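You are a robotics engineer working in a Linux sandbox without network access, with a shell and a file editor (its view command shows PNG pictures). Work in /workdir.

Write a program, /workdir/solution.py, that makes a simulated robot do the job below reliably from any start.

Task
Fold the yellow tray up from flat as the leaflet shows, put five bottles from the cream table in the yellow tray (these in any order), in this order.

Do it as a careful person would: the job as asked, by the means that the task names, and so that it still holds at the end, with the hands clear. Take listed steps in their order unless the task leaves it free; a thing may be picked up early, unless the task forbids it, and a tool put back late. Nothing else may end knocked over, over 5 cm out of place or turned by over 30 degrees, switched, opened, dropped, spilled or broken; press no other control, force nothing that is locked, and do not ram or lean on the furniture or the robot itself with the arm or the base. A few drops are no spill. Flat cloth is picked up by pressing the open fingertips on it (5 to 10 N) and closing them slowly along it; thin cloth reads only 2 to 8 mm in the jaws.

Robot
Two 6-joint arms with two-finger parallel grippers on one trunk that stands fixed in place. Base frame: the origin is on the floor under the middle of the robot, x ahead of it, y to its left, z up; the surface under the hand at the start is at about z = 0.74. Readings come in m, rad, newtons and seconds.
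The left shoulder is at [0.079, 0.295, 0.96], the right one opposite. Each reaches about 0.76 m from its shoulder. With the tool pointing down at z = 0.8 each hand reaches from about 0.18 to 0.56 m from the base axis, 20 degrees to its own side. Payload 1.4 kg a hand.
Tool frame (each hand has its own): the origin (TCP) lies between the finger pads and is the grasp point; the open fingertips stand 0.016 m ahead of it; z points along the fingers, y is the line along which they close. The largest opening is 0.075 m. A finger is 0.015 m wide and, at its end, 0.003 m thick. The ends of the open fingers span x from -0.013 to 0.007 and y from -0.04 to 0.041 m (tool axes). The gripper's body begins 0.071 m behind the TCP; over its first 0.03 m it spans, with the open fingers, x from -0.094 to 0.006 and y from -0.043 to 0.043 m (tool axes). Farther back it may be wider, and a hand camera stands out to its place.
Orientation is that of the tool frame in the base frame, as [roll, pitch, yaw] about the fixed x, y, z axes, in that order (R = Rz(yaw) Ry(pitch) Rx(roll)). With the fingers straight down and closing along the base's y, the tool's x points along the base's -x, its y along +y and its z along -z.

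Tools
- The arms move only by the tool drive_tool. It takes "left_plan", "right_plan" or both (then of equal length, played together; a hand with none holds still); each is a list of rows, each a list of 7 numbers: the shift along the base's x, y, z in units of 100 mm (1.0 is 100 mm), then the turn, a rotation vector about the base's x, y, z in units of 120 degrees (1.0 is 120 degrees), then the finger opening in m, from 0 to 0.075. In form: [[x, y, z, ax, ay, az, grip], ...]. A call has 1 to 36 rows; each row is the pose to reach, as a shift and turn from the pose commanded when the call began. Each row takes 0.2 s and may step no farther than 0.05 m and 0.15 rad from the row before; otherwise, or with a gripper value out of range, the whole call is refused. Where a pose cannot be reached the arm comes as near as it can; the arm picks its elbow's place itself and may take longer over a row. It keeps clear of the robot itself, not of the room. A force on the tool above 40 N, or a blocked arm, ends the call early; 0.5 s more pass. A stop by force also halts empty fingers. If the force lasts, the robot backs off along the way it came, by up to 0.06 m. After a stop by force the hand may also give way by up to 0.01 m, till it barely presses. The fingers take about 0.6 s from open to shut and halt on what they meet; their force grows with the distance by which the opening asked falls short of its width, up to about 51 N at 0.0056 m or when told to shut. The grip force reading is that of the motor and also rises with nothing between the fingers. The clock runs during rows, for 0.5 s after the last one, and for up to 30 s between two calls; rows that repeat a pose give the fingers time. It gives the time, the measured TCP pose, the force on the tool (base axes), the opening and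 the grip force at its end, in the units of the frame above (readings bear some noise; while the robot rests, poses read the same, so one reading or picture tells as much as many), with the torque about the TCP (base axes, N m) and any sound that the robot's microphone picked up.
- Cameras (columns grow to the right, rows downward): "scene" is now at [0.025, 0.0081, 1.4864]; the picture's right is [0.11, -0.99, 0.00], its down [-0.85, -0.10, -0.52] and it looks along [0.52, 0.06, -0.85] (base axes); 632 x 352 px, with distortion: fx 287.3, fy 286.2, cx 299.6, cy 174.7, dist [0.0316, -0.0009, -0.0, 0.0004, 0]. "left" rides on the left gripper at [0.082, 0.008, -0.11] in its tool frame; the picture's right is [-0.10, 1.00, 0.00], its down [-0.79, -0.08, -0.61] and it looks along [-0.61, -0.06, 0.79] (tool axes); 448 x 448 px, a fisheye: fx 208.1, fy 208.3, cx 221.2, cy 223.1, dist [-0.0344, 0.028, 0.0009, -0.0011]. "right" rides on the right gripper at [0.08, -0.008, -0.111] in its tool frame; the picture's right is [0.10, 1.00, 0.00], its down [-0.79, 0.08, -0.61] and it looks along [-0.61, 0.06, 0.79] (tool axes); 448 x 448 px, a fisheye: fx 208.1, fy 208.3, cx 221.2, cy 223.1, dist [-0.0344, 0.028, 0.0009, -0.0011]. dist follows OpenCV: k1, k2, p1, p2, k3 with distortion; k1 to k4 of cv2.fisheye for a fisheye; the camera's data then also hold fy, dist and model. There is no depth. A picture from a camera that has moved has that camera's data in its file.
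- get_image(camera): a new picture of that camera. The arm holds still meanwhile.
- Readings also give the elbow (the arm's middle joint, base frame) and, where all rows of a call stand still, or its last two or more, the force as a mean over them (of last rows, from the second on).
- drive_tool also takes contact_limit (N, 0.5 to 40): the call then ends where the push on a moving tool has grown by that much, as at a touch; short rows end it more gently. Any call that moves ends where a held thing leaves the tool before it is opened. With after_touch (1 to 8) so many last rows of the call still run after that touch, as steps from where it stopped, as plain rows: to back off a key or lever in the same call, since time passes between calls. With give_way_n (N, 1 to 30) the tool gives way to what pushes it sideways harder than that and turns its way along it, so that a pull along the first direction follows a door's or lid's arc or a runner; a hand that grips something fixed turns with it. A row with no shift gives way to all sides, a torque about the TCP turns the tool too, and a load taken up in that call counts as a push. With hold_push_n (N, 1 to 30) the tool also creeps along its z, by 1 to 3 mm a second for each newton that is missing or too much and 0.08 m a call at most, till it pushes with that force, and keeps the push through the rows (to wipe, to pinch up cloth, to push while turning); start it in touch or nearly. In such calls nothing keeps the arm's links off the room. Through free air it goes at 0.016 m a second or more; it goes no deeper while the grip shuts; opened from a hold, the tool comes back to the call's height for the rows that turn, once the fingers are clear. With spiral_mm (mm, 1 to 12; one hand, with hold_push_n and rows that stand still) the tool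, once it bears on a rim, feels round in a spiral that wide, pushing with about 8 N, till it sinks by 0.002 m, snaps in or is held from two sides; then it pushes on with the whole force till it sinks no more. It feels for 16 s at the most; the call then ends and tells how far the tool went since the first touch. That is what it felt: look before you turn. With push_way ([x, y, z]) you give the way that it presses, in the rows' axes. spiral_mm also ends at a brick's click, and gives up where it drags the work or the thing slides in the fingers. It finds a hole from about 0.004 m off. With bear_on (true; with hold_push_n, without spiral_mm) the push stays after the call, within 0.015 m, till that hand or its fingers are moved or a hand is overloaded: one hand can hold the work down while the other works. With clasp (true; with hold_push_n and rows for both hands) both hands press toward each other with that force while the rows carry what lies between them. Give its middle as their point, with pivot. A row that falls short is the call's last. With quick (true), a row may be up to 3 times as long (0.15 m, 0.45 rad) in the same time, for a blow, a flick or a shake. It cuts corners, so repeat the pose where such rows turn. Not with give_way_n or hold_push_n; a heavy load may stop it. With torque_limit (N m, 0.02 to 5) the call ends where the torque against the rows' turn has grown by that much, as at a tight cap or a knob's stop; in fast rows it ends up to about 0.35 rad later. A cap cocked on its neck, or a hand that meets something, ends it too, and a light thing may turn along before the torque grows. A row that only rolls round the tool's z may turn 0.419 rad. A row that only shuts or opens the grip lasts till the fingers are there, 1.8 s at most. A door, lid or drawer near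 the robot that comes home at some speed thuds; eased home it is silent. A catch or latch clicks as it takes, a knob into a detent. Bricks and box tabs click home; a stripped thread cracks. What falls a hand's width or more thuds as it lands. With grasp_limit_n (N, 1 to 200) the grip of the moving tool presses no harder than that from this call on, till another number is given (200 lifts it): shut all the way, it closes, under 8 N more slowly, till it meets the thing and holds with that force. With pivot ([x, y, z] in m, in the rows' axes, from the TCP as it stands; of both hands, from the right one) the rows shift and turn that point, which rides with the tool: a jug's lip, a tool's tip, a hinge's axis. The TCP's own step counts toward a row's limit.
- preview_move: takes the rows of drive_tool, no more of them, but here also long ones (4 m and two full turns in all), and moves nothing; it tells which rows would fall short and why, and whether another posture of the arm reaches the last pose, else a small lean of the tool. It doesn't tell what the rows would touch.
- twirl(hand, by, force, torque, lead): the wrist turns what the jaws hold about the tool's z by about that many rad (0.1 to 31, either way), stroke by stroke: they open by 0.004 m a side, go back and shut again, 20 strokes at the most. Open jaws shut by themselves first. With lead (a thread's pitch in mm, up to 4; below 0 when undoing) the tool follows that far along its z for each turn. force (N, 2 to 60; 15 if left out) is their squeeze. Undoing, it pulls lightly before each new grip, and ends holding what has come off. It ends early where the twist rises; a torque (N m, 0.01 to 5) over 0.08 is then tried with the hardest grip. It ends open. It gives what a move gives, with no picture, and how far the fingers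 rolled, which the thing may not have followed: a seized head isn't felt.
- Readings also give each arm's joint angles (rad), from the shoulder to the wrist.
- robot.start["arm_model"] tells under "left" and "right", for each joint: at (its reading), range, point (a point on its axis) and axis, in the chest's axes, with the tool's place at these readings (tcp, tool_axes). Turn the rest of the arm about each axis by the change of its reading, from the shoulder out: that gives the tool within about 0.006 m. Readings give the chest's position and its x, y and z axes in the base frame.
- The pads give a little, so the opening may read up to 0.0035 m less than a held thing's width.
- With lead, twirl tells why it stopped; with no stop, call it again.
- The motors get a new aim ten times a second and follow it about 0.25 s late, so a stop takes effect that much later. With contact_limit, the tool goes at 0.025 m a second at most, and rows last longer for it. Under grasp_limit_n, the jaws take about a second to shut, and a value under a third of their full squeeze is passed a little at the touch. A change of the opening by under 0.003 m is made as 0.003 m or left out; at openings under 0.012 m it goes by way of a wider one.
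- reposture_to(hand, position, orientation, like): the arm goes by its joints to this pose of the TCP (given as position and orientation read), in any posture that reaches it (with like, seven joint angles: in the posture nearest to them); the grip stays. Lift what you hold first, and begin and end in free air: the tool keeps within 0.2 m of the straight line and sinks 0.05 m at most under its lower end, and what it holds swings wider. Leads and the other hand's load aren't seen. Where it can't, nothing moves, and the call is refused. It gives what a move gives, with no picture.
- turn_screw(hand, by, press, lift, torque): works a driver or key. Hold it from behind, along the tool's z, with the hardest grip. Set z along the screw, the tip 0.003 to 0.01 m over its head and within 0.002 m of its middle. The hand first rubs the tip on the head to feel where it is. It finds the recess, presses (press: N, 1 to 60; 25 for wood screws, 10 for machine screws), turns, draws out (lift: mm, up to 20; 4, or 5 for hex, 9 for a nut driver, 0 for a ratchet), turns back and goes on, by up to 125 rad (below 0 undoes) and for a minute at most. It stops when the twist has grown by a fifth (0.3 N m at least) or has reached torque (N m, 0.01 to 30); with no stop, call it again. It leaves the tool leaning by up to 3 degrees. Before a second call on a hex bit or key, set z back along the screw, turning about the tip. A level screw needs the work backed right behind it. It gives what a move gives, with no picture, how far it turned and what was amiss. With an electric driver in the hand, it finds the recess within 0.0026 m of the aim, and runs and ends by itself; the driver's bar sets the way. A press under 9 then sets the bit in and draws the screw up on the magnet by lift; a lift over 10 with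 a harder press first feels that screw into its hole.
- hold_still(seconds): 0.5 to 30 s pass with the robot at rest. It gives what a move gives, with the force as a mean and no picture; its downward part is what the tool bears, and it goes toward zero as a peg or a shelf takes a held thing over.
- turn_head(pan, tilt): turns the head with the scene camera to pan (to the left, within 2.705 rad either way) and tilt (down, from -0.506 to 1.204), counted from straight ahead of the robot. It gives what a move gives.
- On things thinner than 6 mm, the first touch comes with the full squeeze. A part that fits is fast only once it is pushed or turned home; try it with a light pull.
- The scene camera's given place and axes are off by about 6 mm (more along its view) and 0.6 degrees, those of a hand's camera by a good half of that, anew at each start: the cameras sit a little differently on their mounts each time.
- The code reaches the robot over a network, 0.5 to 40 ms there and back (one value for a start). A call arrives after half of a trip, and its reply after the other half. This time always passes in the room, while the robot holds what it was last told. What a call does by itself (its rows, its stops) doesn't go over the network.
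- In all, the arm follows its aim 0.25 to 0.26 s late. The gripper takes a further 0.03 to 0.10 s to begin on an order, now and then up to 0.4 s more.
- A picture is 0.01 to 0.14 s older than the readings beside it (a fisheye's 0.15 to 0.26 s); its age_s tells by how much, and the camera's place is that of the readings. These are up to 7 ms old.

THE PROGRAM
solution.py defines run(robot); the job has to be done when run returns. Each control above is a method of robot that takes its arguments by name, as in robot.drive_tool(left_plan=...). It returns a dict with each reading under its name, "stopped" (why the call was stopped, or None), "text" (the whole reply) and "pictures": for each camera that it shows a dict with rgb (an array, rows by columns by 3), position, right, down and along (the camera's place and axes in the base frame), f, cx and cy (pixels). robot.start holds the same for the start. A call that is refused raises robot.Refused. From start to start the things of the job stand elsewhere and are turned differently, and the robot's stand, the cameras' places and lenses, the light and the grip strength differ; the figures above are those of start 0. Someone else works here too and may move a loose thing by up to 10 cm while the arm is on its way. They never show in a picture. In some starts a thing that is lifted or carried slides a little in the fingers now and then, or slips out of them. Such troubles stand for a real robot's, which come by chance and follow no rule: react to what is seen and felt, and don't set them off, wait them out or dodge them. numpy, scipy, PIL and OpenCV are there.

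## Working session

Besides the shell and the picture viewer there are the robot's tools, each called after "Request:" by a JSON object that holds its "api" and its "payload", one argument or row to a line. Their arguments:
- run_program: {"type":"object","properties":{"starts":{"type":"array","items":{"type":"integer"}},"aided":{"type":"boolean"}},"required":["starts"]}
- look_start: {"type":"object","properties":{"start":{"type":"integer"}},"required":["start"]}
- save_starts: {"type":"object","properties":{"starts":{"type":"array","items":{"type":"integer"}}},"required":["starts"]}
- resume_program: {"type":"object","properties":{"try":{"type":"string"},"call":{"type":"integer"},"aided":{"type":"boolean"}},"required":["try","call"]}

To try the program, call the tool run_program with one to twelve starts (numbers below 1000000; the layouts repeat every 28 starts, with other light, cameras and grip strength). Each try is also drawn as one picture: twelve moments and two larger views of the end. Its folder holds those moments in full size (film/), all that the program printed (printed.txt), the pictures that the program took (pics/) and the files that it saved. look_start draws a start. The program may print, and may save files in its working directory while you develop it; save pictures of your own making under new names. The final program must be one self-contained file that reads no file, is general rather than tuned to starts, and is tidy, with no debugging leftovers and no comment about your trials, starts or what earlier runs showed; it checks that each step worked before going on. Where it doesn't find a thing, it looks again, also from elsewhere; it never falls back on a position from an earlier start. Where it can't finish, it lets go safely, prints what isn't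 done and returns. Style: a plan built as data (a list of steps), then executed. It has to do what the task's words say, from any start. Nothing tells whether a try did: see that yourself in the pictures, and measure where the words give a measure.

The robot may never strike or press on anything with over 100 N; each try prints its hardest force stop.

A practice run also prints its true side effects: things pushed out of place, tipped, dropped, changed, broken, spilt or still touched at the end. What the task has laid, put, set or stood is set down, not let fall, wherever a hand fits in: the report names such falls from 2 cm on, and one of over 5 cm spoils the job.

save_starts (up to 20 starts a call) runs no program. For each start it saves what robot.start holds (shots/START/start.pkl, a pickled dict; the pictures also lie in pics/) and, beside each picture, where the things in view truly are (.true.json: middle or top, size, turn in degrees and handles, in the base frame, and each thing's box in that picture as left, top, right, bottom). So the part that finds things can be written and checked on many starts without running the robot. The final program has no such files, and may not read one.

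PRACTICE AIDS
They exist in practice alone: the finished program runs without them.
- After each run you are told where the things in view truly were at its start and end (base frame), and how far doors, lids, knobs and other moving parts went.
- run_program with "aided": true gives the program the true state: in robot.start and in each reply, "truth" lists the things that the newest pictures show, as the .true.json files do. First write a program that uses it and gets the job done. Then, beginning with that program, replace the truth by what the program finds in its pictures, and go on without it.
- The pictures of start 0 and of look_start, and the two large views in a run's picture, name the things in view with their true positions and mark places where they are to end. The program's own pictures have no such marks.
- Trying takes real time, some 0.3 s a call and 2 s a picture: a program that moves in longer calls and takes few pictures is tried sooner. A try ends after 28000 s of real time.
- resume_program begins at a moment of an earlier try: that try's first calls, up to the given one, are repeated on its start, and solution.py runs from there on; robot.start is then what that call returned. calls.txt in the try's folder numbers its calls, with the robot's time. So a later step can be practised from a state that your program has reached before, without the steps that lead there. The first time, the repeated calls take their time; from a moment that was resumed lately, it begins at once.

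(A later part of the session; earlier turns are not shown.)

Request:
{"api": "run_program", "payload": {
  "starts": [117,119,120,121,122,123,124,126,127,128,129,137],
  "aided": true
}}

```text
start 117: the program ran to its end; ended at 883 s after 352 calls; force stops 0; side effects: none; picture: runs/098_start117/film.png
truly, at the start (base frame, m): yellow tray middle [0.384, 0.14, 0.741], turned -87.0 degrees; bottle middle [0.409, -0.113, 0.778], turned -175.0 degrees; yellow tray inside top [0.388, 0.14, 0.743], turned -87.0 degrees; bottle middle [0.388, 0.408, 0.778], turned -83.0 degrees; bottle middle [0.463, 0.42, 0.778], turned 2.0 degrees; bottle middle [0.623, -0.166, 0.778], turned -101.0 degrees; bottle middle [0.62, 0.413, 0.778], turned 54.0 degrees; yellow tray left outer wall middle [0.378, 0.278, 0.741], turned to 0.0 degrees (shut 90.0, open 0.0); yellow tray left wall top middle [0.376, 0.305, 0.741], turned to 0.0 degrees (shut 90.0, open 0.0); yellow tray left front ear middle [0.286, 0.276, 0.741], turned to 0.0 degrees (shut 90.0, open 0.0); yellow tray left inner wall middle [0.375, 0.332, 0.741], turned to 0.0 degrees (shut 90.0, open 0.0); yellow tray right front ear middle [0.299, -0.005, 0.741], turned to 0.0 degrees (shut 90.0, open 0.0); yellow tray left back ear middle [0.469, 0.285, 0.741], turned to 0.0 degrees (shut 90.0, open 0.0); yellow tray right outer wall middle [0.391, 0.003, 0.741], turned to 0.0 degrees (shut 90.0, open 0.0); yellow tray right wall top middle [0.392, -0.024, 0.741], turned to 0.0 degrees (shut 90.0, open 0.0); yellow tray front wall middle [0.291, 0.136, 0.741], turned to -0.0 degrees (shut 90.0, open 0.0)
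truly, at the end (base frame, m): yellow tray middle [0.432, 0.121, 0.741], turned -109.0 degrees; bottle middle [0.426, 0.193, 0.781], turned -113.0 degrees; yellow tray inside top [0.436, 0.12, 0.743], turned -109.0 degrees; bottle middle [0.384, 0.068, 0.781], turned 143.0 degrees; bottle middle [0.432, 0.116, 0.781], turned -26.0 degrees; bottle middle [0.472, 0.177, 0.781], turned -2.0 degrees; bottle middle [0.435, 0.05, 0.781], turned -156.0 degrees; deer card middle [0.353, -0.352, 0.824], turned -90.0 degrees; yellow tray front wall middle [0.366, 0.143, 0.766], turned to 89.4 degrees (shut 90.0, open 0.0); fish card middle [0.415, -0.43, 0.824], turned -90.0 degrees; yellow tray left wall top middle [0.467, 0.226, 0.789], turned to 91.2 degrees (shut 90.0, open 0.0); yellow tray left inner wall middle [0.466, 0.222, 0.766], turned to 87.9 degrees (shut 90.0, open 0.0); yellow tray left outer wall middle [0.468, 0.229, 0.766], turned to 89.4 degrees (shut 90.0, open 0.0); yellow tray right wall top middle [0.396, 0.017, 0.79], turned to 90.4 degrees (shut 90.0, open 0.0); yellow tray right inner wall middle [0.398, 0.02, 0.766], turned to 88.7 degrees (shut 90.0, open 0.0); yellow tray back wall middle [0.497, 0.099, 0.766], turned to 89.4 degrees (shut 90.0, open 0.0)
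truly, parts that move: yellow tray left outer wall turns from 90 (shut) to 0 (open) degrees: 0 at the start, -0.1 to 90.6 on the way, 89.4 at the end; yellow tray left wall top turns from 90 (shut) to 0 (open) degrees: 0 at the start, 0 to 99.6 on the way, 91.2 at the end; yellow tray left front ear turns from 90 (shut) to 0 (open) degrees: 0 at the start, 0 to 133.6 on the way, 89.6 at the end; yellow tray left inner wall turns from 90 (shut) to 0 (open) degrees: 0 at the start, 0 to 111.8 on the way, 87.9 at the end; yellow tray right front ear turns from 90 (shut) to 0 (open) degrees: 0 at the start, 0 to 126.6 on the way, 89.6 at the end; yellow tray left back ear turns from 90 (shut) to 0 (open) degrees: 0 at the start, -1.9 to 131.6 on the way, 89.6 at the end; yellow tray right outer wall turns from 90 (shut) to 0 (open) degrees: 0 at the start, -0.1 to 90.6 on the way, 89.4 at the end; yellow tray right wall top turns from 90 (shut) to 0 (open) degrees: 0 at the start, -0.2 to 100 on the way, 90.4 at the end

start 119: the program ran to its end; ended at 824 s after 330 calls; force stops 1, the hardest at 40 N; side effects: none; picture: runs/098_start119/film.png
truly, at the start (base frame, m): yellow tray middle [0.378, 0.149, 0.741], turned -103.0 degrees; bottle middle [0.374, -0.162, 0.778], turned 169.0 degrees; yellow tray inside top [0.382, 0.149, 0.743], turned -103.0 degrees; bottle middle [0.544, -0.067, 0.778], turned -69.0 degrees; bottle middle [0.419, 0.444, 0.778], turned 20.0 degrees; bottle middle [0.315, 0.437, 0.778], turned -71.0 degrees; bottle middle [0.505, 0.414, 0.778], turned 124.0 degrees; yellow tray right front ear middle [0.258, 0.032, 0.741], turned to 0.0 degrees (shut 90.0, open 0.0); yellow tray right wall top middle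 [0.342, -0.011, 0.741], turned to 0.0 degrees (shut 90.0, open 0.0); yellow tray right inner wall middle [0.336, -0.038, 0.741], turned to 0.0 degrees (shut 90.0, open 0.0); yellow tray right outer wall middle [0.348, 0.015, 0.741], turned to 0.0 degrees (shut 90.0, open 0.0); yellow tray right back ear middle [0.437, -0.008, 0.741], turned to 0.0 degrees (shut 90.0, open 0.0); yellow tray front wall middle [0.287, 0.17, 0.741], turned to 0.0 degrees (shut 90.0, open 0.0); yellow tray left front ear middle [0.319, 0.307, 0.741], turned to 0.0 degrees (shut 90.0, open 0.0); yellow tray left outer wall middle [0.408, 0.284, 0.741], turned to 0.0 degrees (shut 90.0, open 0.0); yellow tray left wall top middle [0.414, 0.31, 0.741], turned to 0.0 degrees (shut 90.0, open 0.0)
truly, at the end (base frame, m): yellow tray middle [0.362, 0.08, 0.741], turned -97.0 degrees; bottle middle [0.361, 0.079, 0.781], turned 108.0 degrees; yellow tray inside top [0.365, 0.08, 0.743], turned -97.0 degrees; bottle middle [0.341, 0.149, 0.781], turned -102.0 degrees; bottle middle [0.326, 0.018, 0.781], turned -3.0 degrees; bottle middle [0.397, 0.137, 0.781], turned 108.0 degrees; bottle middle [0.38, 0.01, 0.781], turned -76.0 degrees; deer card middle [0.303, -0.352, 0.824], turned -90.0 degrees; yellow tray left wall top middle [0.375, 0.19, 0.789], turned to 91.3 degrees (shut 90.0, open 0.0); fish card middle [0.365, -0.43, 0.824], turned -90.0 degrees; yellow tray left outer wall middle [0.375, 0.193, 0.766], turned to 89.4 degrees (shut 90.0, open 0.0); yellow tray left inner wall middle [0.374, 0.186, 0.766], turned to 87.9 degrees (shut 90.0, open 0.0); yellow tray front wall middle [0.293, 0.088, 0.766], turned to 90.6 degrees (shut 90.0, open 0.0); yellow tray right wall top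 middle [0.348, -0.029, 0.79], turned to 89.6 degrees (shut 90.0, open 0.0); yellow tray back wall middle [0.43, 0.072, 0.766], turned to 89.4 degrees (shut 90.0, open 0.0); car card middle [0.421, -0.508, 0.824], turned -90.0 degrees
truly, parts that move: yellow tray right front ear turns from 90 (shut) to 0 (open) degrees: 0 at the start, 0 to 133.4 on the way, 89.6 at the end; yellow tray right wall top turns from 90 (shut) to 0 (open) degrees: 0 at the start, 0 to 100 on the way, 89.6 at the end; yellow tray right inner wall turns from 90 (shut) to 0 (open) degrees: 0 at the start, 0 to 108.6 on the way, 89.5 at the end; yellow tray right outer wall turns from 90 (shut) to 0 (open) degrees: 0 at the start, 0 to 90.6 on the way, 89.4 at the end; yellow tray right back ear turns from 90 (shut) to 0 (open) degrees: 0 at the start, -1.1 to 131.2 on the way, 89.6 at the end; yellow tray front wall turns from 90 (shut) to 0 (open) degrees: 0 at the start, -0.1 to 91.6 on the way, 90.6 at the end; yellow tray left front ear turns from 90 (shut) to 0 (open) degrees: 0 at the start, 0 to 135.8 on the way, 89.6 at the end; yellow tray left outer wall turns from 90 (shut) to 0 (open) degrees: 0 at the start, 0 to 90.7 on the way, 89.4 at the end

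start 120: the program ran to its end; ended at 970 s after 391 calls; force stops 0; side effects: none; picture: runs/098_start120/film.png
truly, at the start (base frame, m): yellow tray middle [0.455, 0.029, 0.741], turned -93.0 degrees; bottle middle [0.65, -0.265, 0.778], turned -87.0 degrees; yellow tray inside top [0.459, 0.029, 0.743], turned -93.0 degrees; bottle middle [0.616, 0.346, 0.778], turned 80.0 degrees; bottle middle [0.407, 0.274, 0.778], turned -116.0 degrees; bottle middle [0.499, 0.352, 0.778], turned 4.0 degrees; bottle middle [0.428, -0.22, 0.778], turned -163.0 degrees; yellow tray left front ear middle [0.37, 0.174, 0.741], turned to 0.0 degrees (shut 90.0, open 0.0); yellow tray right front ear middle [0.356, -0.107, 0.741], turned to 0.0 degrees (shut 90.0, open 0.0); yellow tray left inner wall middle [0.465, 0.22, 0.741], turned to 0.0 degrees (shut 90.0, open 0.0); yellow tray left wall top middle [0.463, 0.193, 0.741], turned to 0.0 degrees (shut 90.0, open 0.0); yellow tray left outer wall middle [0.462, 0.166, 0.741], turned to 0.0 degrees (shut 90.0, open 0.0); yellow tray front wall middle [0.362, 0.033, 0.741], turned to 0.0 degrees (shut 90.0, open 0.0); yellow tray right outer wall middle [0.448, -0.109, 0.741], turned to 0.0 degrees (shut 90.0, open 0.0); yellow tray right wall top middle [0.447, -0.136, 0.741], turned to 0.0 degrees (shut 90.0, open 0.0); yellow tray left back ear middle [0.554, 0.164, 0.741], turned to 0.0 degrees (shut 90.0, open 0.0)
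truly, at the end (base frame, m): yellow tray middle [0.452, 0.052, 0.741], turned -105.0 degrees; bottle middle [0.443, 0.116, 0.781], turned -128.0 degrees; yellow tray inside top [0.456, 0.051, 0.743], turned -105.0 degrees; bottle middle [0.454, 0.05, 0.781], turned -55.0 degrees; bottle middle [0.409, -0.001, 0.781], turned 176.0 degrees; bottle middle [0.497, 0.109, 0.781], turned 65.0 degrees; bottle middle [0.462, -0.016, 0.781], turned -99.0 degrees; deer card middle [0.403, -0.452, 0.824], turned -90.0 degrees; yellow tray left wall top middle [0.481, 0.159, 0.789], turned to 92.3 degrees (shut 90.0, open 0.0); yellow tray right wall top middle [0.423, -0.054, 0.79], turned to 90.0 degrees (shut 90.0, open 0.0); yellow tray front wall middle [0.386, 0.07, 0.766], turned to 90.6 degrees (shut 90.0, open 0.0); yellow tray left outer wall middle [0.482, 0.162, 0.766], turned to 89.4 degrees (shut 90.0, open 0.0); yellow tray left inner wall middle [0.48, 0.155, 0.766], turned to 86.8 degrees (shut 90.0, open 0.0); yellow tray right outer wall middle [0.422, -0.057, 0.766], turned to 89.4 degrees (shut 90.0, open 0.0); yellow tray right inner wall middle [0.424, -0.05, 0.766], turned to 89.1 degrees (shut 90.0, open 0.0); fish card middle [0.465, -0.53, 0.824], turned -90.0 degrees
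truly, parts that move: yellow tray left front ear turns from 90 (shut) to 0 (open) degrees: 0 at the start, 0 to 134.1 on the way, 89.6 at the end; yellow tray right front ear turns from 90 (shut) to 0 (open) degrees: 0 at the start, 0 to 130.3 on the way, 89.6 at the end; yellow tray left inner wall turns from 90 (shut) to 0 (open) degrees: 0 at the start, 0 to 106.9 on the way, 86.8 at the end; yellow tray left wall top turns from 90 (shut) to 0 (open) degrees: 0 at the start, 0 to 99.4 on the way, 92.3 at the end; yellow tray left outer wall turns from 90 (shut) to 0 (open) degrees: 0 at the start, -0.2 to 90.8 on the way, 89.4 at the end; yellow tray front wall turns from 90 (shut) to 0 (open) degrees: 0 at the start, 0 to 92.1 on the way, 90.6 at the end; yellow tray right outer wall turns from 90 (shut) to 0 (open) degrees: 0 at the start, 0 to 90.6 on the way, 89.4 at the end; yellow tray right wall top turns from 90 (shut) to 0 (open) degrees: 0 at the start, 0 to 100 on the way, 90 at the end

start 121: the program ran to its end; ended at 852 s after 373 calls; force stops 0; side effects: none; picture: runs/098_start121/film.png
truly, at the start (base frame, m): yellow tray middle [0.536, 0.055, 0.741], turned -67.0 degrees; bottle middle [0.419, 0.28, 0.778], turned -86.0 degrees; yellow tray inside top [0.539, 0.056, 0.743], turned -67.0 degrees; bottle middle [0.669, -0.165, 0.778], turned -109.0 degrees; bottle middle [0.612, 0.3, 0.778], turned 98.0 degrees; bottle middle [0.501, -0.253, 0.778], turned -158.0 degrees; bottle middle [0.513, 0.314, 0.778], turned -30.0 degrees; yellow tray left front ear middle [0.396, 0.148, 0.741], turned to 0.0 degrees (shut 90.0, open 0.0); yellow tray left inner wall middle [0.461, 0.231, 0.741], turned to 0.0 degrees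 (shut 90.0, open 0.0); yellow tray left wall top middle [0.471, 0.207, 0.741], turned to 0.0 degrees (shut 90.0, open 0.0); yellow tray left outer wall middle [0.482, 0.181, 0.741], turned to 0.0 degrees (shut 90.0, open 0.0); yellow tray front wall middle [0.45, 0.018, 0.741], turned to 0.0 degrees (shut 90.0, open 0.0); yellow tray right front ear middle [0.506, -0.11, 0.741], turned to 0.0 degrees (shut 90.0, open 0.0); yellow tray left back ear middle [0.565, 0.22, 0.741], turned to 0.0 degrees (shut 90.0, open 0.0); yellow tray right outer wall middle [0.589, -0.072, 0.741], turned to 0.0 degrees (shut 90.0, open 0.0); yellow tray right wall top middle [0.6, -0.097, 0.741], turned to 0.0 degrees (shut 90.0, open 0.0)
truly, at the end (base frame, m): yellow tray middle [0.479, -0.018, 0.741], turned -96.0 degrees; bottle middle [0.458, 0.048, 0.781], turned -83.0 degrees; yellow tray inside top [0.483, -0.018, 0.743], turned -96.0 degrees; bottle middle [0.443, -0.079, 0.781], turned -163.0 degrees; bottle middle [0.475, -0.018, 0.781], turned -53.0 degrees; bottle middle [0.504, 0.045, 0.781], turned 77.0 degrees; bottle middle [0.501, -0.086, 0.781], turned -130.0 degrees; deer card middle [0.403, -0.452, 0.824], turned -90.0 degrees; yellow tray right wall top middle [0.468, -0.128, 0.789], turned to 91.0 degrees (shut 90.0, open 0.0); yellow tray right outer wall middle [0.467, -0.131, 0.766], turned to 89.4 degrees (shut 90.0, open 0.0); yellow tray right inner wall middle [0.468, -0.124, 0.766], turned to 88.2 degrees (shut 90.0, open 0.0); yellow tray left wall top middle [0.49, 0.092, 0.789], turned to 90.7 degrees (shut 90.0, open 0.0); yellow tray left outer wall middle [0.49, 0.095, 0.766], turned to 89.4 degrees (shut 90.0, open 0.0); yellow tray left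 inner wall middle [0.489, 0.088, 0.766], turned to 88.4 degrees (shut 90.0, open 0.0); yellow tray front wall middle [0.41, -0.011, 0.766], turned to 90.6 degrees (shut 90.0, open 0.0); fish card middle [0.465, -0.53, 0.824], turned -90.0 degrees
truly, parts that move: yellow tray left front ear turns from 90 (shut) to 0 (open) degrees: 0 at the start, 0 to 130.4 on the way, 89.6 at the end; yellow tray left inner wall turns from 90 (shut) to 0 (open) degrees: 0 at the start, 0 to 110.5 on the way, 88.4 at the end; yellow tray left wall top turns from 90 (shut) to 0 (open) degrees: 0 at the start, 0 to 99.5 on the way, 90.7 at the end; yellow tray left outer wall turns from 90 (shut) to 0 (open) degrees: 0 at the start, 0 to 90.8 on the way, 89.4 at the end; yellow tray front wall turns from 90 (shut) to 0 (open) degrees: 0 at the start, 0 to 91.6 on the way, 90.6 at the end; yellow tray right front ear turns from 90 (shut) to 0 (open) degrees: 0 at the start, 0 to 133.2 on the way, 89.6 at the end; yellow tray left back ear turns from 90 (shut) to 0 (open) degrees: 0 at the start, -1.5 to 130.7 on the way, 89.6 at the end; yellow tray right outer wall turns from 90 (shut) to 0 (open) degrees: 0 at the start, 0 to 90.6 on the way, 89.4 at the end

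start 122: the program ran to its end; ended at 861 s after 347 calls; force stops 1, the hardest at 40 N; side effects: none; picture: runs/098_start122/film.png
truly, at the start (base frame, m): yellow tray middle [0.441, 0.21, 0.741], turned 109.0 degrees; bottle middle [0.527, -0.14, 0.778], turned -98.0 degrees; yellow tray inside top [0.437, 0.209, 0.743], turned 109.0 degrees; bottle middle [0.382, 0.499, 0.778], turned -111.0 degrees; bottle middle [0.428, -0.133, 0.778], turned -155.0 degrees; bottle middle [0.463, 0.511, 0.778], turned 26.0 degrees; bottle middle [0.637, 0.4, 0.778], turned 91.0 degrees; yellow tray left back ear middle [0.401, 0.047, 0.741], turned to 0.0 degrees (shut 90.0, open 0.0); yellow tray right back ear middle [0.307, 0.312, 0.741], turned to 0.0 degrees (shut 90.0, open 0.0); yellow tray right outer wall middle [0.395, 0.34, 0.741], turned to 0.0 degrees (shut 90.0, open 0.0); yellow tray back wall middle [0.353, 0.179, 0.741], turned to 0.0 degrees (shut 90.0, open 0.0); yellow tray right wall top middle [0.386, 0.365, 0.741], turned to 0.0 degrees (shut 90.0, open 0.0); yellow tray right inner wall middle [0.377, 0.391, 0.741], turned to 0.0 degrees (shut 90.0, open 0.0); yellow tray left outer wall middle [0.486, 0.08, 0.741], turned to 0.0 degrees (shut 90.0, open 0.0); yellow tray left wall top middle [0.496, 0.054, 0.741], turned to 0.0 degrees (shut 90.0, open 0.0); yellow tray left inner wall middle [0.504, 0.029, 0.741], turned to 0.0 degrees (shut 90.0, open 0.0)
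truly, at the end (base frame, m): yellow tray middle [0.419, 0.129, 0.741], turned 70.0 degrees; bottle middle [0.413, 0.2, 0.781], turned -135.0 degrees; yellow tray inside top [0.416, 0.13, 0.743], turned 70.0 degrees; bottle middle [0.371, 0.076, 0.781], turned 166.0 degrees; bottle middle [0.414, 0.122, 0.781], turned 20.0 degrees; bottle middle [0.423, 0.058, 0.781], turned -112.0 degrees; bottle middle [0.463, 0.181, 0.781], turned 46.0 degrees; deer card middle [0.353, -0.302, 0.824], turned -90.0 degrees; fish card middle [0.415, -0.38, 0.824], turned -90.0 degrees; yellow tray back wall middle [0.355, 0.152, 0.766], turned to 90.6 degrees (shut 90.0, open 0.0); yellow tray right wall top middle [0.458, 0.232, 0.789], turned to 91.6 degrees (shut 90.0, open 0.0); yellow tray right inner wall middle [0.456, 0.228, 0.766], turned to 87.6 degrees (shut 90.0, open 0.0); yellow tray right outer wall middle [0.459, 0.235, 0.766], turned to 89.4 degrees (shut 90.0, open 0.0); car card middle [0.471, -0.458, 0.824], turned -90.0 degrees; yellow tray left wall top middle [0.381, 0.025, 0.79], turned to 89.4 degrees (shut 90.0, open 0.0); yellow tray left inner wall middle [0.382, 0.029, 0.766], turned to 89.7 degrees (shut 90.0, open 0.0)
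truly, parts that move: yellow tray left back ear turns from 90 (shut) to 0 (open) degrees: 0 at the start, 0 to 125.9 on the way, 89.6 at the end; yellow tray right back ear turns from 90 (shut) to 0 (open) degrees: 0 at the start, 0 to 134.9 on the way, 89.6 at the end; yellow tray right outer wall turns from 90 (shut) to 0 (open) degrees: 0 at the start, -0.1 to 90.6 on the way, 89.4 at the end; yellow tray back wall turns from 90 (shut) to 0 (open) degrees: 0 at the start, -0.1 to 92.5 on the way, 90.6 at the end; yellow tray right wall top turns from 90 (shut) to 0 (open) degrees: 0 at the start, -0.2 to 99.7 on the way, 91.6 at the end; yellow tray right inner wall turns from 90 (shut) to 0 (open) degrees: 0 at the start, 0 to 112.6 on the way, 87.6 at the end; yellow tray left outer wall turns from 90 (shut) to 0 (open) degrees: 0 at the start, 0 to 90.6 on the way, 89.4 at the end; yellow tray left wall top turns from 90 (shut) to 0 (open) degrees: 0 at the start, 0 to 100 on the way, 89.4 at the end

start 123: the program ran to its end; ended at 845 s after 343 calls; force stops 0; side effects: none; picture: runs/098_start123/film.png
truly, at the start (base frame, m): yellow tray middle [0.445, 0.022, 0.741], turned 73.0 degrees; bottle middle [0.482, 0.411, 0.778], turned 124.0 degrees; yellow tray inside top [0.441, 0.023, 0.743], turned 73.0 degrees; bottle middle [0.339, 0.297, 0.778], turned -64.0 degrees; bottle middle [0.403, -0.212, 0.778], turned -179.0 degrees; bottle middle [0.594, -0.218, 0.778], turned -86.0 degrees; bottle middle [0.414, 0.366, 0.778], turned 17.0 degrees; yellow tray left back ear middle [0.317, -0.087, 0.741], turned to 0.0 degrees (shut 90.0, open 0.0); yellow tray left outer wall middle [0.406, -0.11, 0.741], turned to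 -0.0 degrees (shut 90.0, open 0.0); yellow tray left wall top middle [0.398, -0.136, 0.741], turned to 0.0 degrees (shut 90.0, open 0.0); yellow tray left inner wall middle [0.39, -0.162, 0.741], turned to 0.0 degrees (shut 90.0, open 0.0); yellow tray right back ear middle [0.397, 0.183, 0.742], turned to 0.0 degrees (shut 90.0, open 0.0); yellow tray back wall middle [0.356, 0.048, 0.741], turned to 0.0 degrees (shut 90.0, open 0.0); yellow tray left front ear middle [0.493, -0.139, 0.741], turned to 0.0 degrees (shut 90.0, open 0.0); yellow tray right wall top middle [0.492, 0.18, 0.742], turned to 0.0 degrees (shut 90.0, open 0.0); yellow tray right inner wall middle [0.5, 0.206, 0.742], turned to 0.0 degrees (shut 90.0, open 0.0)
truly, at the end (base frame, m): yellow tray middle [0.436, 0.026, 0.741], turned 82.0 degrees; bottle middle [0.438, 0.024, 0.781], turned 168.0 degrees; yellow tray inside top [0.432, 0.027, 0.743], turned 82.0 degrees; bottle middle [0.417, 0.092, 0.781], turned -53.0 degrees; bottle middle [0.402, -0.035, 0.781], turned 5.0 degrees; bottle middle [0.473, 0.086, 0.781], turned 99.0 degrees; bottle middle [0.455, -0.044, 0.781], turned -76.0 degrees; deer card middle [0.353, -0.402, 0.824], turned -90.0 degrees; yellow tray right wall top middle [0.451, 0.135, 0.789], turned to 91.4 degrees (shut 90.0, open 0.0); yellow tray left wall top middle [0.422, -0.083, 0.79], turned to 89.6 degrees (shut 90.0, open 0.0); fish card middle [0.415, -0.48, 0.824], turned -90.0 degrees; yellow tray right outer wall middle [0.451, 0.139, 0.766], turned to 89.4 degrees (shut 90.0, open 0.0); yellow tray left outer wall middle [0.421, -0.086, 0.766], turned to 89.4 degrees (shut 90.0, open 0.0); yellow tray right inner wall middle [0.45, 0.132, 0.766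], turned to 87.8 degrees (shut 90.0, open 0.0); yellow tray left inner wall middle [0.422, -0.079, 0.766], turned to 89.6 degrees (shut 90.0, open 0.0); yellow tray back wall middle [0.368, 0.035, 0.766], turned to 90.6 degrees (shut 90.0, open 0.0)
truly, parts that move: yellow tray left back ear turns from 90 (shut) to 0 (open) degrees: 0 at the start, 0 to 132.7 on the way, 89.6 at the end; yellow tray left outer wall turns from 90 (shut) to 0 (open) degrees: -0 at the start, -0 to 90.6 on the way, 89.4 at the end; yellow tray left wall top turns from 90 (shut) to 0 (open) degrees: 0 at the start, -0.1 to 99.9 on the way, 89.6 at the end; yellow tray left inner wall turns from 90 (shut) to 0 (open) degrees: 0 at the start, 0 to 108.9 on the way, 89.6 at the end; yellow tray right back ear turns from 90 (shut) to 0 (open) degrees: 0 at the start, 0 to 131.5 on the way, 89.6 at the end; yellow tray back wall turns from 90 (shut) to 0 (open) degrees: 0 at the start, 0 to 91.8 on the way, 90.6 at the end; yellow tray left front ear turns from 90 (shut) to 0 (open) degrees: 0 at the start, -1 to 130.1 on the way, 89.6 at the end; yellow tray right wall top turns from 90 (shut) to 0 (open) degrees: 0 at the start, 0 to 99.5 on the way, 91.4 at the end

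start 124: the program ran to its end; ended at 800 s after 333 calls; force stops 0; side effects: none; picture: runs/098_start124/film.png
truly, at the start (base frame, m): yellow tray middle [0.44, 0.169, 0.741], turned -78.0 degrees; bottle middle [0.318, 0.4, 0.778], turned -117.0 degrees; yellow tray inside top [0.444, 0.169, 0.743], turned -78.0 degrees; bottle middle [0.398, -0.184, 0.778], turned 169.0 degrees; bottle middle [0.512, 0.443, 0.778], turned 76.0 degrees; bottle middle [0.531, -0.14, 0.778], turned -120.0 degrees; bottle middle [0.424, 0.447, 0.778], turned 9.0 degrees; yellow tray right front ear middle [0.378, 0.013, 0.741], turned to 0.0 degrees (shut 90.0, open 0.0); yellow tray left front ear middle [0.322, 0.288, 0.741], turned to 0.0 degrees (shut 90.0, open 0.0); yellow tray front wall middle [0.349, 0.15, 0.741], turned to 0.0 degrees (shut 90.0, open 0.0); yellow tray right outer wall middle [0.468, 0.034, 0.741], turned to 0.0 degrees (shut 90.0, open 0.0); yellow tray right wall top middle [0.473, 0.007, 0.741], turned to 0.0 degrees (shut 90.0, open 0.0); yellow tray right inner wall middle [0.479, -0.019, 0.741], turned to 0.0 degrees (shut 90.0, open 0.0); yellow tray left wall top middle [0.407, 0.33, 0.741], turned to 0.0 degrees (shut 90.0, open 0.0); yellow tray left outer wall middle [0.413, 0.303, 0.741], turned to 0.0 degrees (shut 90.0, open 0.0); yellow tray left inner wall middle [0.402, 0.356, 0.741], turned to 0.0 degrees (shut 90.0, open 0.0)
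truly, at the end (base frame, m): yellow tray middle [0.416, 0.117, 0.741], turned -110.0 degrees; bottle middle [0.412, 0.185, 0.781], turned -153.0 degrees; yellow tray inside top [0.42, 0.116, 0.743], turned -110.0 degrees; bottle middle [0.367, 0.063, 0.781], turned 137.0 degrees; bottle middle [0.414, 0.116, 0.781], turned -7.0 degrees; bottle middle [0.461, 0.167, 0.781], turned 80.0 degrees; bottle middle [0.422, 0.043, 0.781], turned -134.0 degrees; deer card middle [0.303, -0.352, 0.824], turned -90.0 degrees; fish card middle [0.365, -0.43, 0.824], turned -90.0 degrees; yellow tray left wall top middle [0.453, 0.221, 0.789], turned to 92.3 degrees (shut 90.0, open 0.0); yellow tray front wall middle [0.351, 0.14, 0.766], turned to 90.6 degrees (shut 90.0, open 0.0); yellow tray left inner wall middle [0.452, 0.217, 0.766], turned to 86.8 degrees (shut 90.0, open 0.0); yellow tray left outer wall middle [0.454, 0.224, 0.766], turned to 89.4 degrees (shut 90.0, open 0.0); car card middle [0.421, -0.508, 0.824], turned -90.0 degrees; yellow tray right wall top middle [0.379, 0.013, 0.79], turned to 88.8 degrees (shut 90.0, open 0.0); yellow tray back wall middle [0.481, 0.094, 0.766], turned to 89.4 degrees (shut 90.0, open 0.0)
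truly, parts that move: yellow tray right front ear turns from 90 (shut) to 0 (open) degrees: 0 at the start, 0 to 127.9 on the way, 89.6 at the end; yellow tray left front ear turns from 90 (shut) to 0 (open) degrees: 0 at the start, 0 to 134.4 on the way, 89.6 at the end; yellow tray front wall turns from 90 (shut) to 0 (open) degrees: 0 at the start, 0 to 91.6 on the way, 90.6 at the end; yellow tray right outer wall turns from 90 (shut) to 0 (open) degrees: 0 at the start, 0 to 90.6 on the way, 89.4 at the end; yellow tray right wall top turns from 90 (shut) to 0 (open) degrees: 0 at the start, 0 to 100 on the way, 88.8 at the end; yellow tray right inner wall turns from 90 (shut) to 0 (open) degrees: 0 at the start, 0 to 110 on the way, 90.4 at the end; yellow tray left wall top turns from 90 (shut) to 0 (open) degrees: 0 at the start, 0 to 99.6 on the way, 92.3 at the end; yellow tray left outer wall turns from 90 (shut) to 0 (open) degrees: 0 at the start, 0 to 90.6 on the way, 89.4 at the end

start 126: the program ran to its end; ended at 935 s after 360 calls; force stops 0; side effects: none; picture: runs/098_start126/film.png
truly, at the start (base frame, m): yellow tray middle [0.538, 0.076, 0.741], turned -79.0 degrees; bottle middle [0.5, 0.324, 0.778], turned -56.0 degrees; yellow tray inside top [0.542, 0.077, 0.743], turned -79.0 degrees; bottle middle [0.693, -0.197, 0.778], turned -83.0 degrees; bottle middle [0.539, -0.209, 0.778], turned 159.0 degrees; bottle middle [0.662, 0.394, 0.778], turned 59.0 degrees; bottle middle [0.578, 0.401, 0.778], turned -15.0 degrees; yellow tray left front ear middle [0.42, 0.196, 0.741], turned to 0.0 degrees (shut 90.0, open 0.0); yellow tray left wall top middle [0.505, 0.238, 0.741], turned to 0.0 degrees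 (shut 90.0, open 0.0); yellow tray left outer wall middle [0.511, 0.211, 0.741], turned to 0.0 degrees (shut 90.0, open 0.0); yellow tray left inner wall middle [0.5, 0.264, 0.741], turned to 0.0 degrees (shut 90.0, open 0.0); yellow tray front wall middle [0.447, 0.058, 0.741], turned to 0.0 degrees (shut 90.0, open 0.0); yellow tray right front ear middle [0.476, -0.08, 0.741], turned to 0.0 degrees (shut 90.0, open 0.0); yellow tray left back ear middle [0.6, 0.232, 0.741], turned to 0.0 degrees (shut 90.0, open 0.0); yellow tray right outer wall middle [0.565, -0.059, 0.741], turned to 0.0 degrees (shut 90.0, open 0.0); yellow tray right wall top middle [0.571, -0.085, 0.741], turned to 0.0 degrees (shut 90.0, open 0.0)
truly, at the end (base frame, m): yellow tray middle [0.481, 0.034, 0.741], turned -95.0 degrees; bottle middle [0.457, 0.096, 0.781], turned -53.0 degrees; yellow tray inside top [0.485, 0.034, 0.743], turned -95.0 degrees; bottle middle [0.51, 0.096, 0.781], turned -32.0 degrees; bottle middle [0.447, -0.027, 0.781], turned 149.0 degrees; bottle middle [0.499, -0.032, 0.781], turned -91.0 degrees; bottle middle [0.479, 0.031, 0.781], turned 43.0 degrees; deer card middle [0.453, -0.402, 0.824], turned -90.0 degrees; yellow tray left wall top middle [0.491, 0.144, 0.789], turned to 90.8 degrees (shut 90.0, open 0.0); yellow tray left outer wall middle [0.492, 0.147, 0.766], turned to 89.4 degrees (shut 90.0, open 0.0); yellow tray left inner wall middle [0.491, 0.14, 0.766], turned to 88.4 degrees (shut 90.0, open 0.0); yellow tray right wall top middle [0.471, -0.075, 0.789], turned to 90.9 degrees (shut 90.0, open 0.0); yellow tray front wall middle [0.413, 0.041, 0.766], turned to 90.6 degrees (shut 90.0, open 0.0); yellow tray right outer wall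 middle [0.471, -0.079, 0.766], turned to 89.4 degrees (shut 90.0, open 0.0); yellow tray right inner wall middle [0.471, -0.072, 0.766], turned to 88.2 degrees (shut 90.0, open 0.0); fish card middle [0.515, -0.48, 0.824], turned -90.0 degrees
truly, parts that move: yellow tray left front ear turns from 90 (shut) to 0 (open) degrees: 0 at the start, 0 to 133.7 on the way, 89.6 at the end; yellow tray left wall top turns from 90 (shut) to 0 (open) degrees: 0 at the start, 0 to 99.4 on the way, 90.8 at the end; yellow tray left outer wall turns from 90 (shut) to 0 (open) degrees: 0 at the start, -0.1 to 90.7 on the way, 89.4 at the end; yellow tray left inner wall turns from 90 (shut) to 0 (open) degrees: 0 at the start, 0 to 109.5 on the way, 88.4 at the end; yellow tray front wall turns from 90 (shut) to 0 (open) degrees: 0 at the start, 0 to 91.9 on the way, 90.6 at the end; yellow tray right front ear turns from 90 (shut) to 0 (open) degrees: 0 at the start, 0 to 131.7 on the way, 89.6 at the end; yellow tray left back ear turns from 90 (shut) to 0 (open) degrees: 0 at the start, -2.1 to 129.8 on the way, 89.6 at the end; yellow tray right outer wall turns from 90 (shut) to 0 (open) degrees: 0 at the start, 0 to 90.6 on the way, 89.4 at the end

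start 127: the program ran to its end; ended at 818 s after 334 calls; force stops 0; side effects: none; picture: runs/098_start127/film.png
truly, at the start (base frame, m): yellow tray middle [0.511, 0.031, 0.741], turned -85.0 degrees; bottle middle [0.599, 0.306, 0.778], turned 94.0 degrees; yellow tray inside top [0.515, 0.031, 0.743], turned -85.0 degrees; bottle middle [0.339, -0.227, 0.778], turned 158.0 degrees; bottle middle [0.472, 0.334, 0.778], turned -7.0 degrees; bottle middle [0.512, -0.271, 0.778], turned -123.0 degrees; bottle middle [0.412, 0.365, 0.778], turned -89.0 degrees; yellow tray front wall middle [0.419, 0.023, 0.741], turned to 0.0 degrees (shut 90.0, open 0.0); yellow tray left front ear middle [0.407, 0.163, 0.741], turned to 0.0 degrees (shut 90.0, open 0.0); yellow tray right front ear middle [0.432, -0.117, 0.741], turned to 0.0 degrees (shut 90.0, open 0.0); yellow tray left inner wall middle [0.494, 0.222, 0.741], turned to 0.0 degrees (shut 90.0, open 0.0); yellow tray left wall top middle [0.497, 0.195, 0.741], turned to 0.0 degrees (shut 90.0, open 0.0); yellow tray left outer wall middle [0.499, 0.168, 0.741], turned to 0.0 degrees (shut 90.0, open 0.0); yellow tray right outer wall middle [0.523, -0.106, 0.741], turned to 0.0 degrees (shut 90.0, open 0.0); yellow tray right wall top middle [0.526, -0.133, 0.741], turned to 0.0 degrees (shut 90.0, open 0.0); yellow tray right inner wall middle [0.528, -0.16, 0.741], turned to 0.0 degrees (shut 90.0, open 0.0)
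truly, at the end (base frame, m): yellow tray middle [0.404, 0.048, 0.741], turned -68.0 degrees; bottle middle [0.405, -0.021, 0.781], turned 173.0 degrees; yellow tray inside top [0.408, 0.049, 0.743], turned -68.0 degrees; bottle middle [0.352, 0.1, 0.781], turned 17.0 degrees; bottle middle [0.401, 0.047, 0.781], turned -71.0 degrees; bottle middle [0.454, 0.0, 0.781], turned -117.0 degrees; bottle middle [0.405, 0.121, 0.781], turned 101.0 degrees; yellow tray left wall top middle [0.362, 0.15, 0.79], turned to 89.1 degrees (shut 90.0, open 0.0); deer card middle [0.353, -0.452, 0.824], turned -90.0 degrees; yellow tray left outer wall middle [0.361, 0.153, 0.766], turned to 89.4 degrees (shut 90.0, open 0.0); yellow tray left inner wall middle [0.364, 0.146, 0.766], turned to 90.0 degrees (shut 90.0, open 0.0); yellow tray right wall top middle [0.446, -0.054, 0.79], turned to 89.5 degrees (shut 90.0, open 0.0); yellow tray right outer wall middle [0.447, -0.057, 0.766], turned to 89.4 degrees (shut 90.0, open 0.0); yellow tray right inner wall middle [0.444, -0.051, 0.766], turned to 89.7 degrees (shut 90.0, open 0.0); yellow tray front wall middle [0.34, 0.022, 0.766], turned to 90.6 degrees (shut 90.0, open 0.0); fish card middle [0.415, -0.53, 0.824], turned -90.0 degrees
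truly, parts that move: yellow tray front wall turns from 90 (shut) to 0 (open) degrees: 0 at the start, 0 to 92 on the way, 90.6 at the end; yellow tray left front ear turns from 90 (shut) to 0 (open) degrees: 0 at the start, 0 to 132.4 on the way, 89.6 at the end; yellow tray right front ear turns from 90 (shut) to 0 (open) degrees: 0 at the start, 0 to 132.3 on the way, 89.6 at the end; yellow tray left inner wall turns from 90 (shut) to 0 (open) degrees: 0 at the start, 0 to 110.7 on the way, 90 at the end; yellow tray left wall top turns from 90 (shut) to 0 (open) degrees: 0 at the start, 0 to 99.3 on the way, 89.1 at the end; yellow tray left outer wall turns from 90 (shut) to 0 (open) degrees: 0 at the start, 0 to 90.6 on the way, 89.4 at the end; yellow tray right outer wall turns from 90 (shut) to 0 (open) degrees: 0 at the start, 0 to 90.6 on the way, 89.4 at the end; yellow tray right wall top turns from 90 (shut) to 0 (open) degrees: 0 at the start, 0 to 99.8 on the way, 89.5 at the end

start 128: the program ran to its end; ended at 1168 s after 459 calls; force stops 0; side effects: none; picture: runs/098_start128/film.png
truly, at the start (base frame, m): yellow tray middle [0.485, 0.247, 0.741], turned -96.0 degrees; bottle middle [0.35, 0.493, 0.778], turned -105.0 degrees; yellow tray inside top [0.489, 0.247, 0.743], turned -96.0 degrees; bottle middle [0.572, 0.481, 0.778], turned 96.0 degrees; bottle middle [0.376, 0.429, 0.778], turned -6.0 degrees; bottle middle [0.587, -0.083, 0.778], turned -97.0 degrees; bottle middle [0.363, -0.058, 0.778], turned 156.0 degrees; yellow tray front wall middle [0.393, 0.257, 0.741], turned to 0.0 degrees (shut 90.0, open 0.0); yellow tray right front ear middle [0.379, 0.117, 0.741], turned to 0.0 degrees (shut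 90.0, open 0.0); yellow tray left front ear middle [0.409, 0.397, 0.741], turned to 0.0 degrees (shut 90.0, open 0.0); yellow tray right inner wall middle [0.465, 0.057, 0.741], turned to 0.0 degrees (shut 90.0, open 0.0); yellow tray right wall top middle [0.468, 0.083, 0.741], turned to 0.0 degrees (shut 90.0, open 0.0); yellow tray right outer wall middle [0.471, 0.111, 0.741], turned to 0.0 degrees (shut 90.0, open 0.0); yellow tray left outer wall middle [0.5, 0.384, 0.741], turned to 0.0 degrees (shut 90.0, open 0.0); yellow tray left wall top middle [0.503, 0.411, 0.741], turned to 0.0 degrees (shut 90.0, open 0.0); yellow tray left inner wall middle [0.506, 0.438, 0.741], turned to 0.0 degrees (shut 90.0, open 0.0)
truly, at the end (base frame, m): yellow tray middle [0.402, 0.094, 0.741], turned -100.0 degrees; bottle middle [0.436, 0.157, 0.781], turned 32.0 degrees; yellow tray inside top [0.406, 0.094, 0.743], turned -100.0 degrees; bottle middle [0.4, 0.099, 0.781], turned 32.0 degrees; bottle middle [0.386, 0.165, 0.781], turned -164.0 degrees; bottle middle [0.364, 0.035, 0.781], turned 68.0 degrees; bottle middle [0.421, 0.021, 0.781], turned -128.0 degrees; deer card middle [0.353, -0.302, 0.824], turned -90.0 degrees; fish card middle [0.415, -0.38, 0.824], turned -90.0 degrees; yellow tray left wall top middle [0.421, 0.203, 0.79], turned to 90.2 degrees (shut 90.0, open 0.0); yellow tray left outer wall middle [0.421, 0.206, 0.766], turned to 89.4 degrees (shut 90.0, open 0.0); yellow tray left inner wall middle [0.42, 0.199, 0.766], turned to 88.9 degrees (shut 90.0, open 0.0); yellow tray front wall middle [0.335, 0.106, 0.766], turned to 90.6 degrees (shut 90.0, open 0.0); car card middle [0.471, -0.458, 0.824], turned -90.0 degrees; yellow tray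 back wall middle [0.471, 0.083, 0.766], turned to 89.4 degrees (shut 90.0, open 0.0); yellow tray right wall top middle [0.384, -0.015, 0.79], turned to 89.1 degrees (shut 90.0, open 0.0)
truly, parts that move: yellow tray front wall turns from 90 (shut) to 0 (open) degrees: 0 at the start, 0 to 92.3 on the way, 90.6 at the end; yellow tray right front ear turns from 90 (shut) to 0 (open) degrees: 0 at the start, 0 to 134.1 on the way, 89.6 at the end; yellow tray left front ear turns from 90 (shut) to 0 (open) degrees: 0 at the start, 0 to 134 on the way, 89.6 at the end; yellow tray right inner wall turns from 90 (shut) to 0 (open) degrees: 0 at the start, 0 to 109.5 on the way, 90.1 at the end; yellow tray right wall top turns from 90 (shut) to 0 (open) degrees: 0 at the start, 0 to 99.9 on the way, 89.1 at the end; yellow tray right outer wall turns from 90 (shut) to 0 (open) degrees: 0 at the start, 0 to 90.6 on the way, 89.4 at the end; yellow tray left outer wall turns from 90 (shut) to 0 (open) degrees: 0 at the start, 0 to 90.6 on the way, 89.4 at the end; yellow tray left wall top turns from 90 (shut) to 0 (open) degrees: 0 at the start, -0.1 to 99.6 on the way, 90.2 at the end

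start 129: the program ran to its end; ended at 890 s after 360 calls; force stops 1, the hardest at 40 N; side effects: none; picture: runs/098_start129/film.png
truly, at the start (base frame, m): yellow tray middle [0.44, 0.187, 0.741], turned -63.0 degrees; bottle middle [0.483, -0.172, 0.778], turned -114.0 degrees; yellow tray inside top [0.444, 0.189, 0.743], turned -63.0 degrees; bottle middle [0.605, 0.405, 0.778], turned 0.0 degrees; bottle middle [0.383, -0.177, 0.778], turned -179.0 degrees; bottle middle [0.344, 0.402, 0.778], turned -100.0 degrees; bottle middle [0.469, 0.427, 0.778], turned 93.0 degrees; yellow tray left inner wall middle [0.354, 0.358, 0.741], turned to 0.0 degrees (shut 90.0, open 0.0); yellow tray left wall top middle [0.366, 0.334, 0.741], turned to 0.0 degrees (shut 90.0, open 0.0); yellow tray left outer wall middle [0.378, 0.31, 0.741], turned to 0.0 degrees (shut 90.0, open 0.0); yellow tray left front ear middle [0.295, 0.271, 0.741], turned to 0.0 degrees (shut 90.0, open 0.0); yellow tray left back ear middle [0.459, 0.354, 0.741], turned to 0.0 degrees (shut 90.0, open 0.0); yellow tray right front ear middle [0.422, 0.02, 0.741], turned to 0.0 degrees (shut 90.0, open 0.0); yellow tray front wall middle [0.357, 0.145, 0.741], turned to 0.0 degrees (shut 90.0, open 0.0); yellow tray back wall middle [0.523, 0.229, 0.741], turned to 0.0 degrees (shut 90.0, open 0.0); yellow tray right outer wall middle [0.503, 0.064, 0.741], turned to 0.0 degrees (shut 90.0, open 0.0)
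truly, at the end (base frame, m): yellow tray middle [0.464, 0.115, 0.741], turned -96.0 degrees; bottle middle [0.442, 0.177, 0.781], turned -103.0 degrees; yellow tray inside top [0.468, 0.114, 0.743], turned -96.0 degrees; bottle middle [0.489, 0.178, 0.781], turned 27.0 degrees; bottle middle [0.432, 0.052, 0.781], turned 161.0 degrees; bottle middle [0.485, 0.046, 0.781], turned -131.0 degrees; bottle middle [0.462, 0.123, 0.781], turned -31.0 degrees; deer card middle [0.353, -0.352, 0.824], turned -90.0 degrees; fish card middle [0.415, -0.43, 0.824], turned -90.0 degrees; yellow tray left wall top middle [0.475, 0.224, 0.789], turned to 90.9 degrees (shut 90.0, open 0.0); yellow tray front wall middle [0.396, 0.122, 0.766], turned to 90.6 degrees (shut 90.0, open 0.0); yellow tray left outer wall middle [0.475, 0.228, 0.766], turned to 89.4 degrees (shut 90.0, open 0.0); yellow tray left inner wall middle [0.475, 0.221, 0.766], turned to 88.3 degrees (shut 90.0, open 0.0); car card middle [0.471, -0.508, 0.824], turned -90.0 degrees; yellow tray right wall top middle [0.453, 0.005, 0.79], turned to 90.4 degrees (shut 90.0, open 0.0); yellow tray back wall middle [0.533, 0.108, 0.766], turned to 89.4 degrees (shut 90.0, open 0.0)
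truly, parts that move: yellow tray left inner wall turns from 90 (shut) to 0 (open) degrees: 0 at the start, 0 to 106.2 on the way, 88.3 at the end; yellow tray left wall top turns from 90 (shut) to 0 (open) degrees: 0 at the start, 0 to 99.1 on the way, 90.9 at the end; yellow tray left outer wall turns from 90 (shut) to 0 (open) degrees: 0 at the start, 0 to 90.6 on the way, 89.4 at the end; yellow tray left front ear turns from 90 (shut) to 0 (open) degrees: 0 at the start, 0 to 132 on the way, 89.6 at the end; yellow tray left back ear turns from 90 (shut) to 0 (open) degrees: 0 at the start, -2.2 to 132.3 on the way, 89.6 at the end; yellow tray right front ear turns from 90 (shut) to 0 (open) degrees: 0 at the start, 0 to 128.3 on the way, 89.6 at the end; yellow tray front wall turns from 90 (shut) to 0 (open) degrees: 0 at the start, 0 to 92.5 on the way, 90.6 at the end; yellow tray back wall turns from 90 (shut) to 0 (open) degrees: 0 at the start, 0 to 139.6 on the way, 89.4 at the end

start 137: the program ran to its end; ended at 957 s after 374 calls; force stops 0; side effects: none; picture: runs/098_start137/film.png
truly, at the start (base frame, m): yellow tray middle [0.544, 0.22, 0.741], turned 113.0 degrees; bottle middle [0.679, 0.47, 0.778], turned 65.0 degrees; yellow tray inside top [0.54, 0.218, 0.743], turned 113.0 degrees; bottle middle [0.489, -0.06, 0.778], turned -156.0 degrees; bottle middle [0.669, 0.395, 0.778], turned -13.0 degrees; bottle middle [0.611, -0.093, 0.778], turned -96.0 degrees; bottle middle [0.515, 0.504, 0.778], turned -96.0 degrees; deer card middle [0.453, -0.302, 0.824], turned -90.0 degrees; fish card middle [0.515, -0.38, 0.824], turned -90.0 degrees; car card middle [0.571, -0.458, 0.824], turned -90.0 degrees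; yellow tray right back ear middle [0.405, 0.313, 0.741], turned to 0.0 degrees (shut 90.0, open 0.0); yellow tray back wall middle [0.458, 0.183, 0.741], turned to 0.0 degrees (shut 90.0, open 0.0); yellow tray right wall top middle [0.48, 0.372, 0.741], turned to 0.0 degrees (shut 90.0, open 0.0); yellow tray right inner wall middle [0.469, 0.396, 0.741], turned to 0.0 degrees (shut 90.0, open 0.0); yellow tray right outer wall middle [0.49, 0.346, 0.741], turned to 0.0 degrees (shut 90.0, open 0.0); yellow tray right front ear middle [0.574, 0.385, 0.741], turned to 0.0 degrees (shut 90.0, open 0.0)
truly, at the end (base frame, m): yellow tray middle [0.494, 0.098, 0.741], turned 83.0 degrees; bottle middle [0.487, 0.111, 0.781], turned -59.0 degrees; yellow tray inside top [0.49, 0.099, 0.743], turned 83.0 degrees; bottle middle [0.454, 0.036, 0.781], turned -123.0 degrees; bottle middle [0.475, 0.17, 0.781], turned -109.0 degrees; bottle middle [0.523, 0.162, 0.781], turned -23.0 degrees; bottle middle [0.51, 0.031, 0.781], turned 49.0 degrees; deer card middle [0.453, -0.302, 0.824], turned -90.0 degrees; yellow tray right wall top middle [0.508, 0.208, 0.789], turned to 91.6 degrees (shut 90.0, open 0.0); yellow tray back wall middle [0.426, 0.107, 0.766], turned to 89.4 degrees (shut 90.0, open 0.0); fish card middle [0.515, -0.38, 0.824], turned -90.0 degrees; yellow tray right outer wall middle [0.509, 0.211, 0.766], turned to 89.4 degrees (shut 90.0, open 0.0); yellow tray right inner wall middle [0.508, 0.204, 0.766], turned to 87.6 degrees (shut 90.0, open 0.0); yellow tray left wall top middle [0.48, -0.011, 0.789], turned to 91.0 degrees (shut 90.0, open 0.0); car card middle [0.571, -0.458, 0.824], turned -90.0 degrees; yellow tray left outer wall middle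 [0.48, -0.014, 0.766], turned to 89.4 degrees (shut 90.0, open 0.0)
truly, parts that move: yellow tray right back ear turns from 90 (shut) to 0 (open) degrees: 0 at the start, 0 to 135.9 on the way, 89.6 at the end; yellow tray back wall turns from 90 (shut) to 0 (open) degrees: 0 at the start, 0 to 92.8 on the way, 89.4 at the end; yellow tray right wall top turns from 90 (shut) to 0 (open) degrees: 0 at the start, 0 to 99.7 on the way, 91.6 at the end; yellow tray right inner wall turns from 90 (shut) to 0 (open) degrees: 0 at the start, 0 to 110.8 on the way, 87.6 at the end; yellow tray right outer wall turns from 90 (shut) to 0 (open) degrees: 0 at the start, -0.1 to 90.7 on the way, 89.4 at the end; yellow tray right front ear turns from 90 (shut) to 0 (open) degrees: 0 at the start, -2.3 to 140.3 on the way, 89.6 at the end; yellow tray left back ear turns from 90 (shut) to 0 (open) degrees: 0 at the start, 0 to 128.4 on the way, 89.6 at the end; yellow tray front wall turns from 90 (shut) to 0 (open) degrees: 0 at the start, 0 to 139.4 on the way, 89.4 at the end
```

```bash
cd /workdir; for d in runs/098_*; do echo "== $d"; grep -E "TROUBLE|ALL DONE|GAVE|Error|note:|FAIL|^cpu" $d/out.txt | grep -v "click, click" | sed 's/ | .*//' | cut -c1-170; done
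```

```text
== runs/098_start117
ALL DONE t 882.5 mishaps 0
cpu 92 s
== runs/098_start119
ALL DONE t 824.1 mishaps 0
cpu 99 s
== runs/098_start120
ALL DONE t 969.3 mishaps 0
cpu 119 s
== runs/098_start121
!! TROUBLE 18 call 330 the bottle is no longer there
!! TROUBLE 19 call 346 a bottle is not in its place
!! TROUBLE 18 call 355 the left hand cannot reach that far
!! TROUBLE 18 call 364 the left hand cannot reach that far
!! TROUBLE 18 call 373 the left hand cannot reach that far
GAVE UP
cpu 122 s
== runs/098_start122
   note: 280 ['stopped in row 5 (right hand): the force on the tool passed its limit at 40 N (the readings are from after the stop); the commanded pose is now the measure
ALL DONE t 860.5 mishaps 0
cpu 89 s
== runs/098_start123
   note: 276 ['stopped in row 2 (right hand): the held thing left the tool; the commanded pose is now the measured one']
ALL DONE t 845.1 mishaps 0
cpu 99 s
== runs/098_start124
   note: 212 ['stopped in row 2 (left hand): the held thing left the tool; the commanded pose is now the measured one']
ALL DONE t 800.0 mishaps 0
cpu 91 s
== runs/098_start126
!! TROUBLE 2 call 112 the ear is not between the fingers
ALL DONE t 934.7 mishaps 1
cpu 112 s
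== runs/098_start127
ALL DONE t 817.4 mishaps 0
cpu 109 s
== runs/098_start128
   note: 162 ['left hand out of reach, approached as far as the arm can: row 14 (row 14: the arm would meet the other arm; short by 0.006 m and 0.0 rad)']
!! TROUBLE 4 call 162 the left arm was stopped: out of reach
!! TROUBLE 5 call 188 the left hand had no room to fold ear
!! TROUBLE 7 call 271 the right hand had no room to fold ear
!! TROUBLE 18 call 444 the right hand cannot reach that far
ALL DONE t 1167.5 mishaps 4
cpu 147 s
== runs/098_start129
ALL DONE t 890.1 mishaps 0
cpu 101 s
== runs/098_start137
   note: 299 ['stopped in row 2 (right hand): the held thing left the tool; the commanded pose is now the measured one']
ALL DONE t 956.5 mishaps 0
cpu 115 s
```

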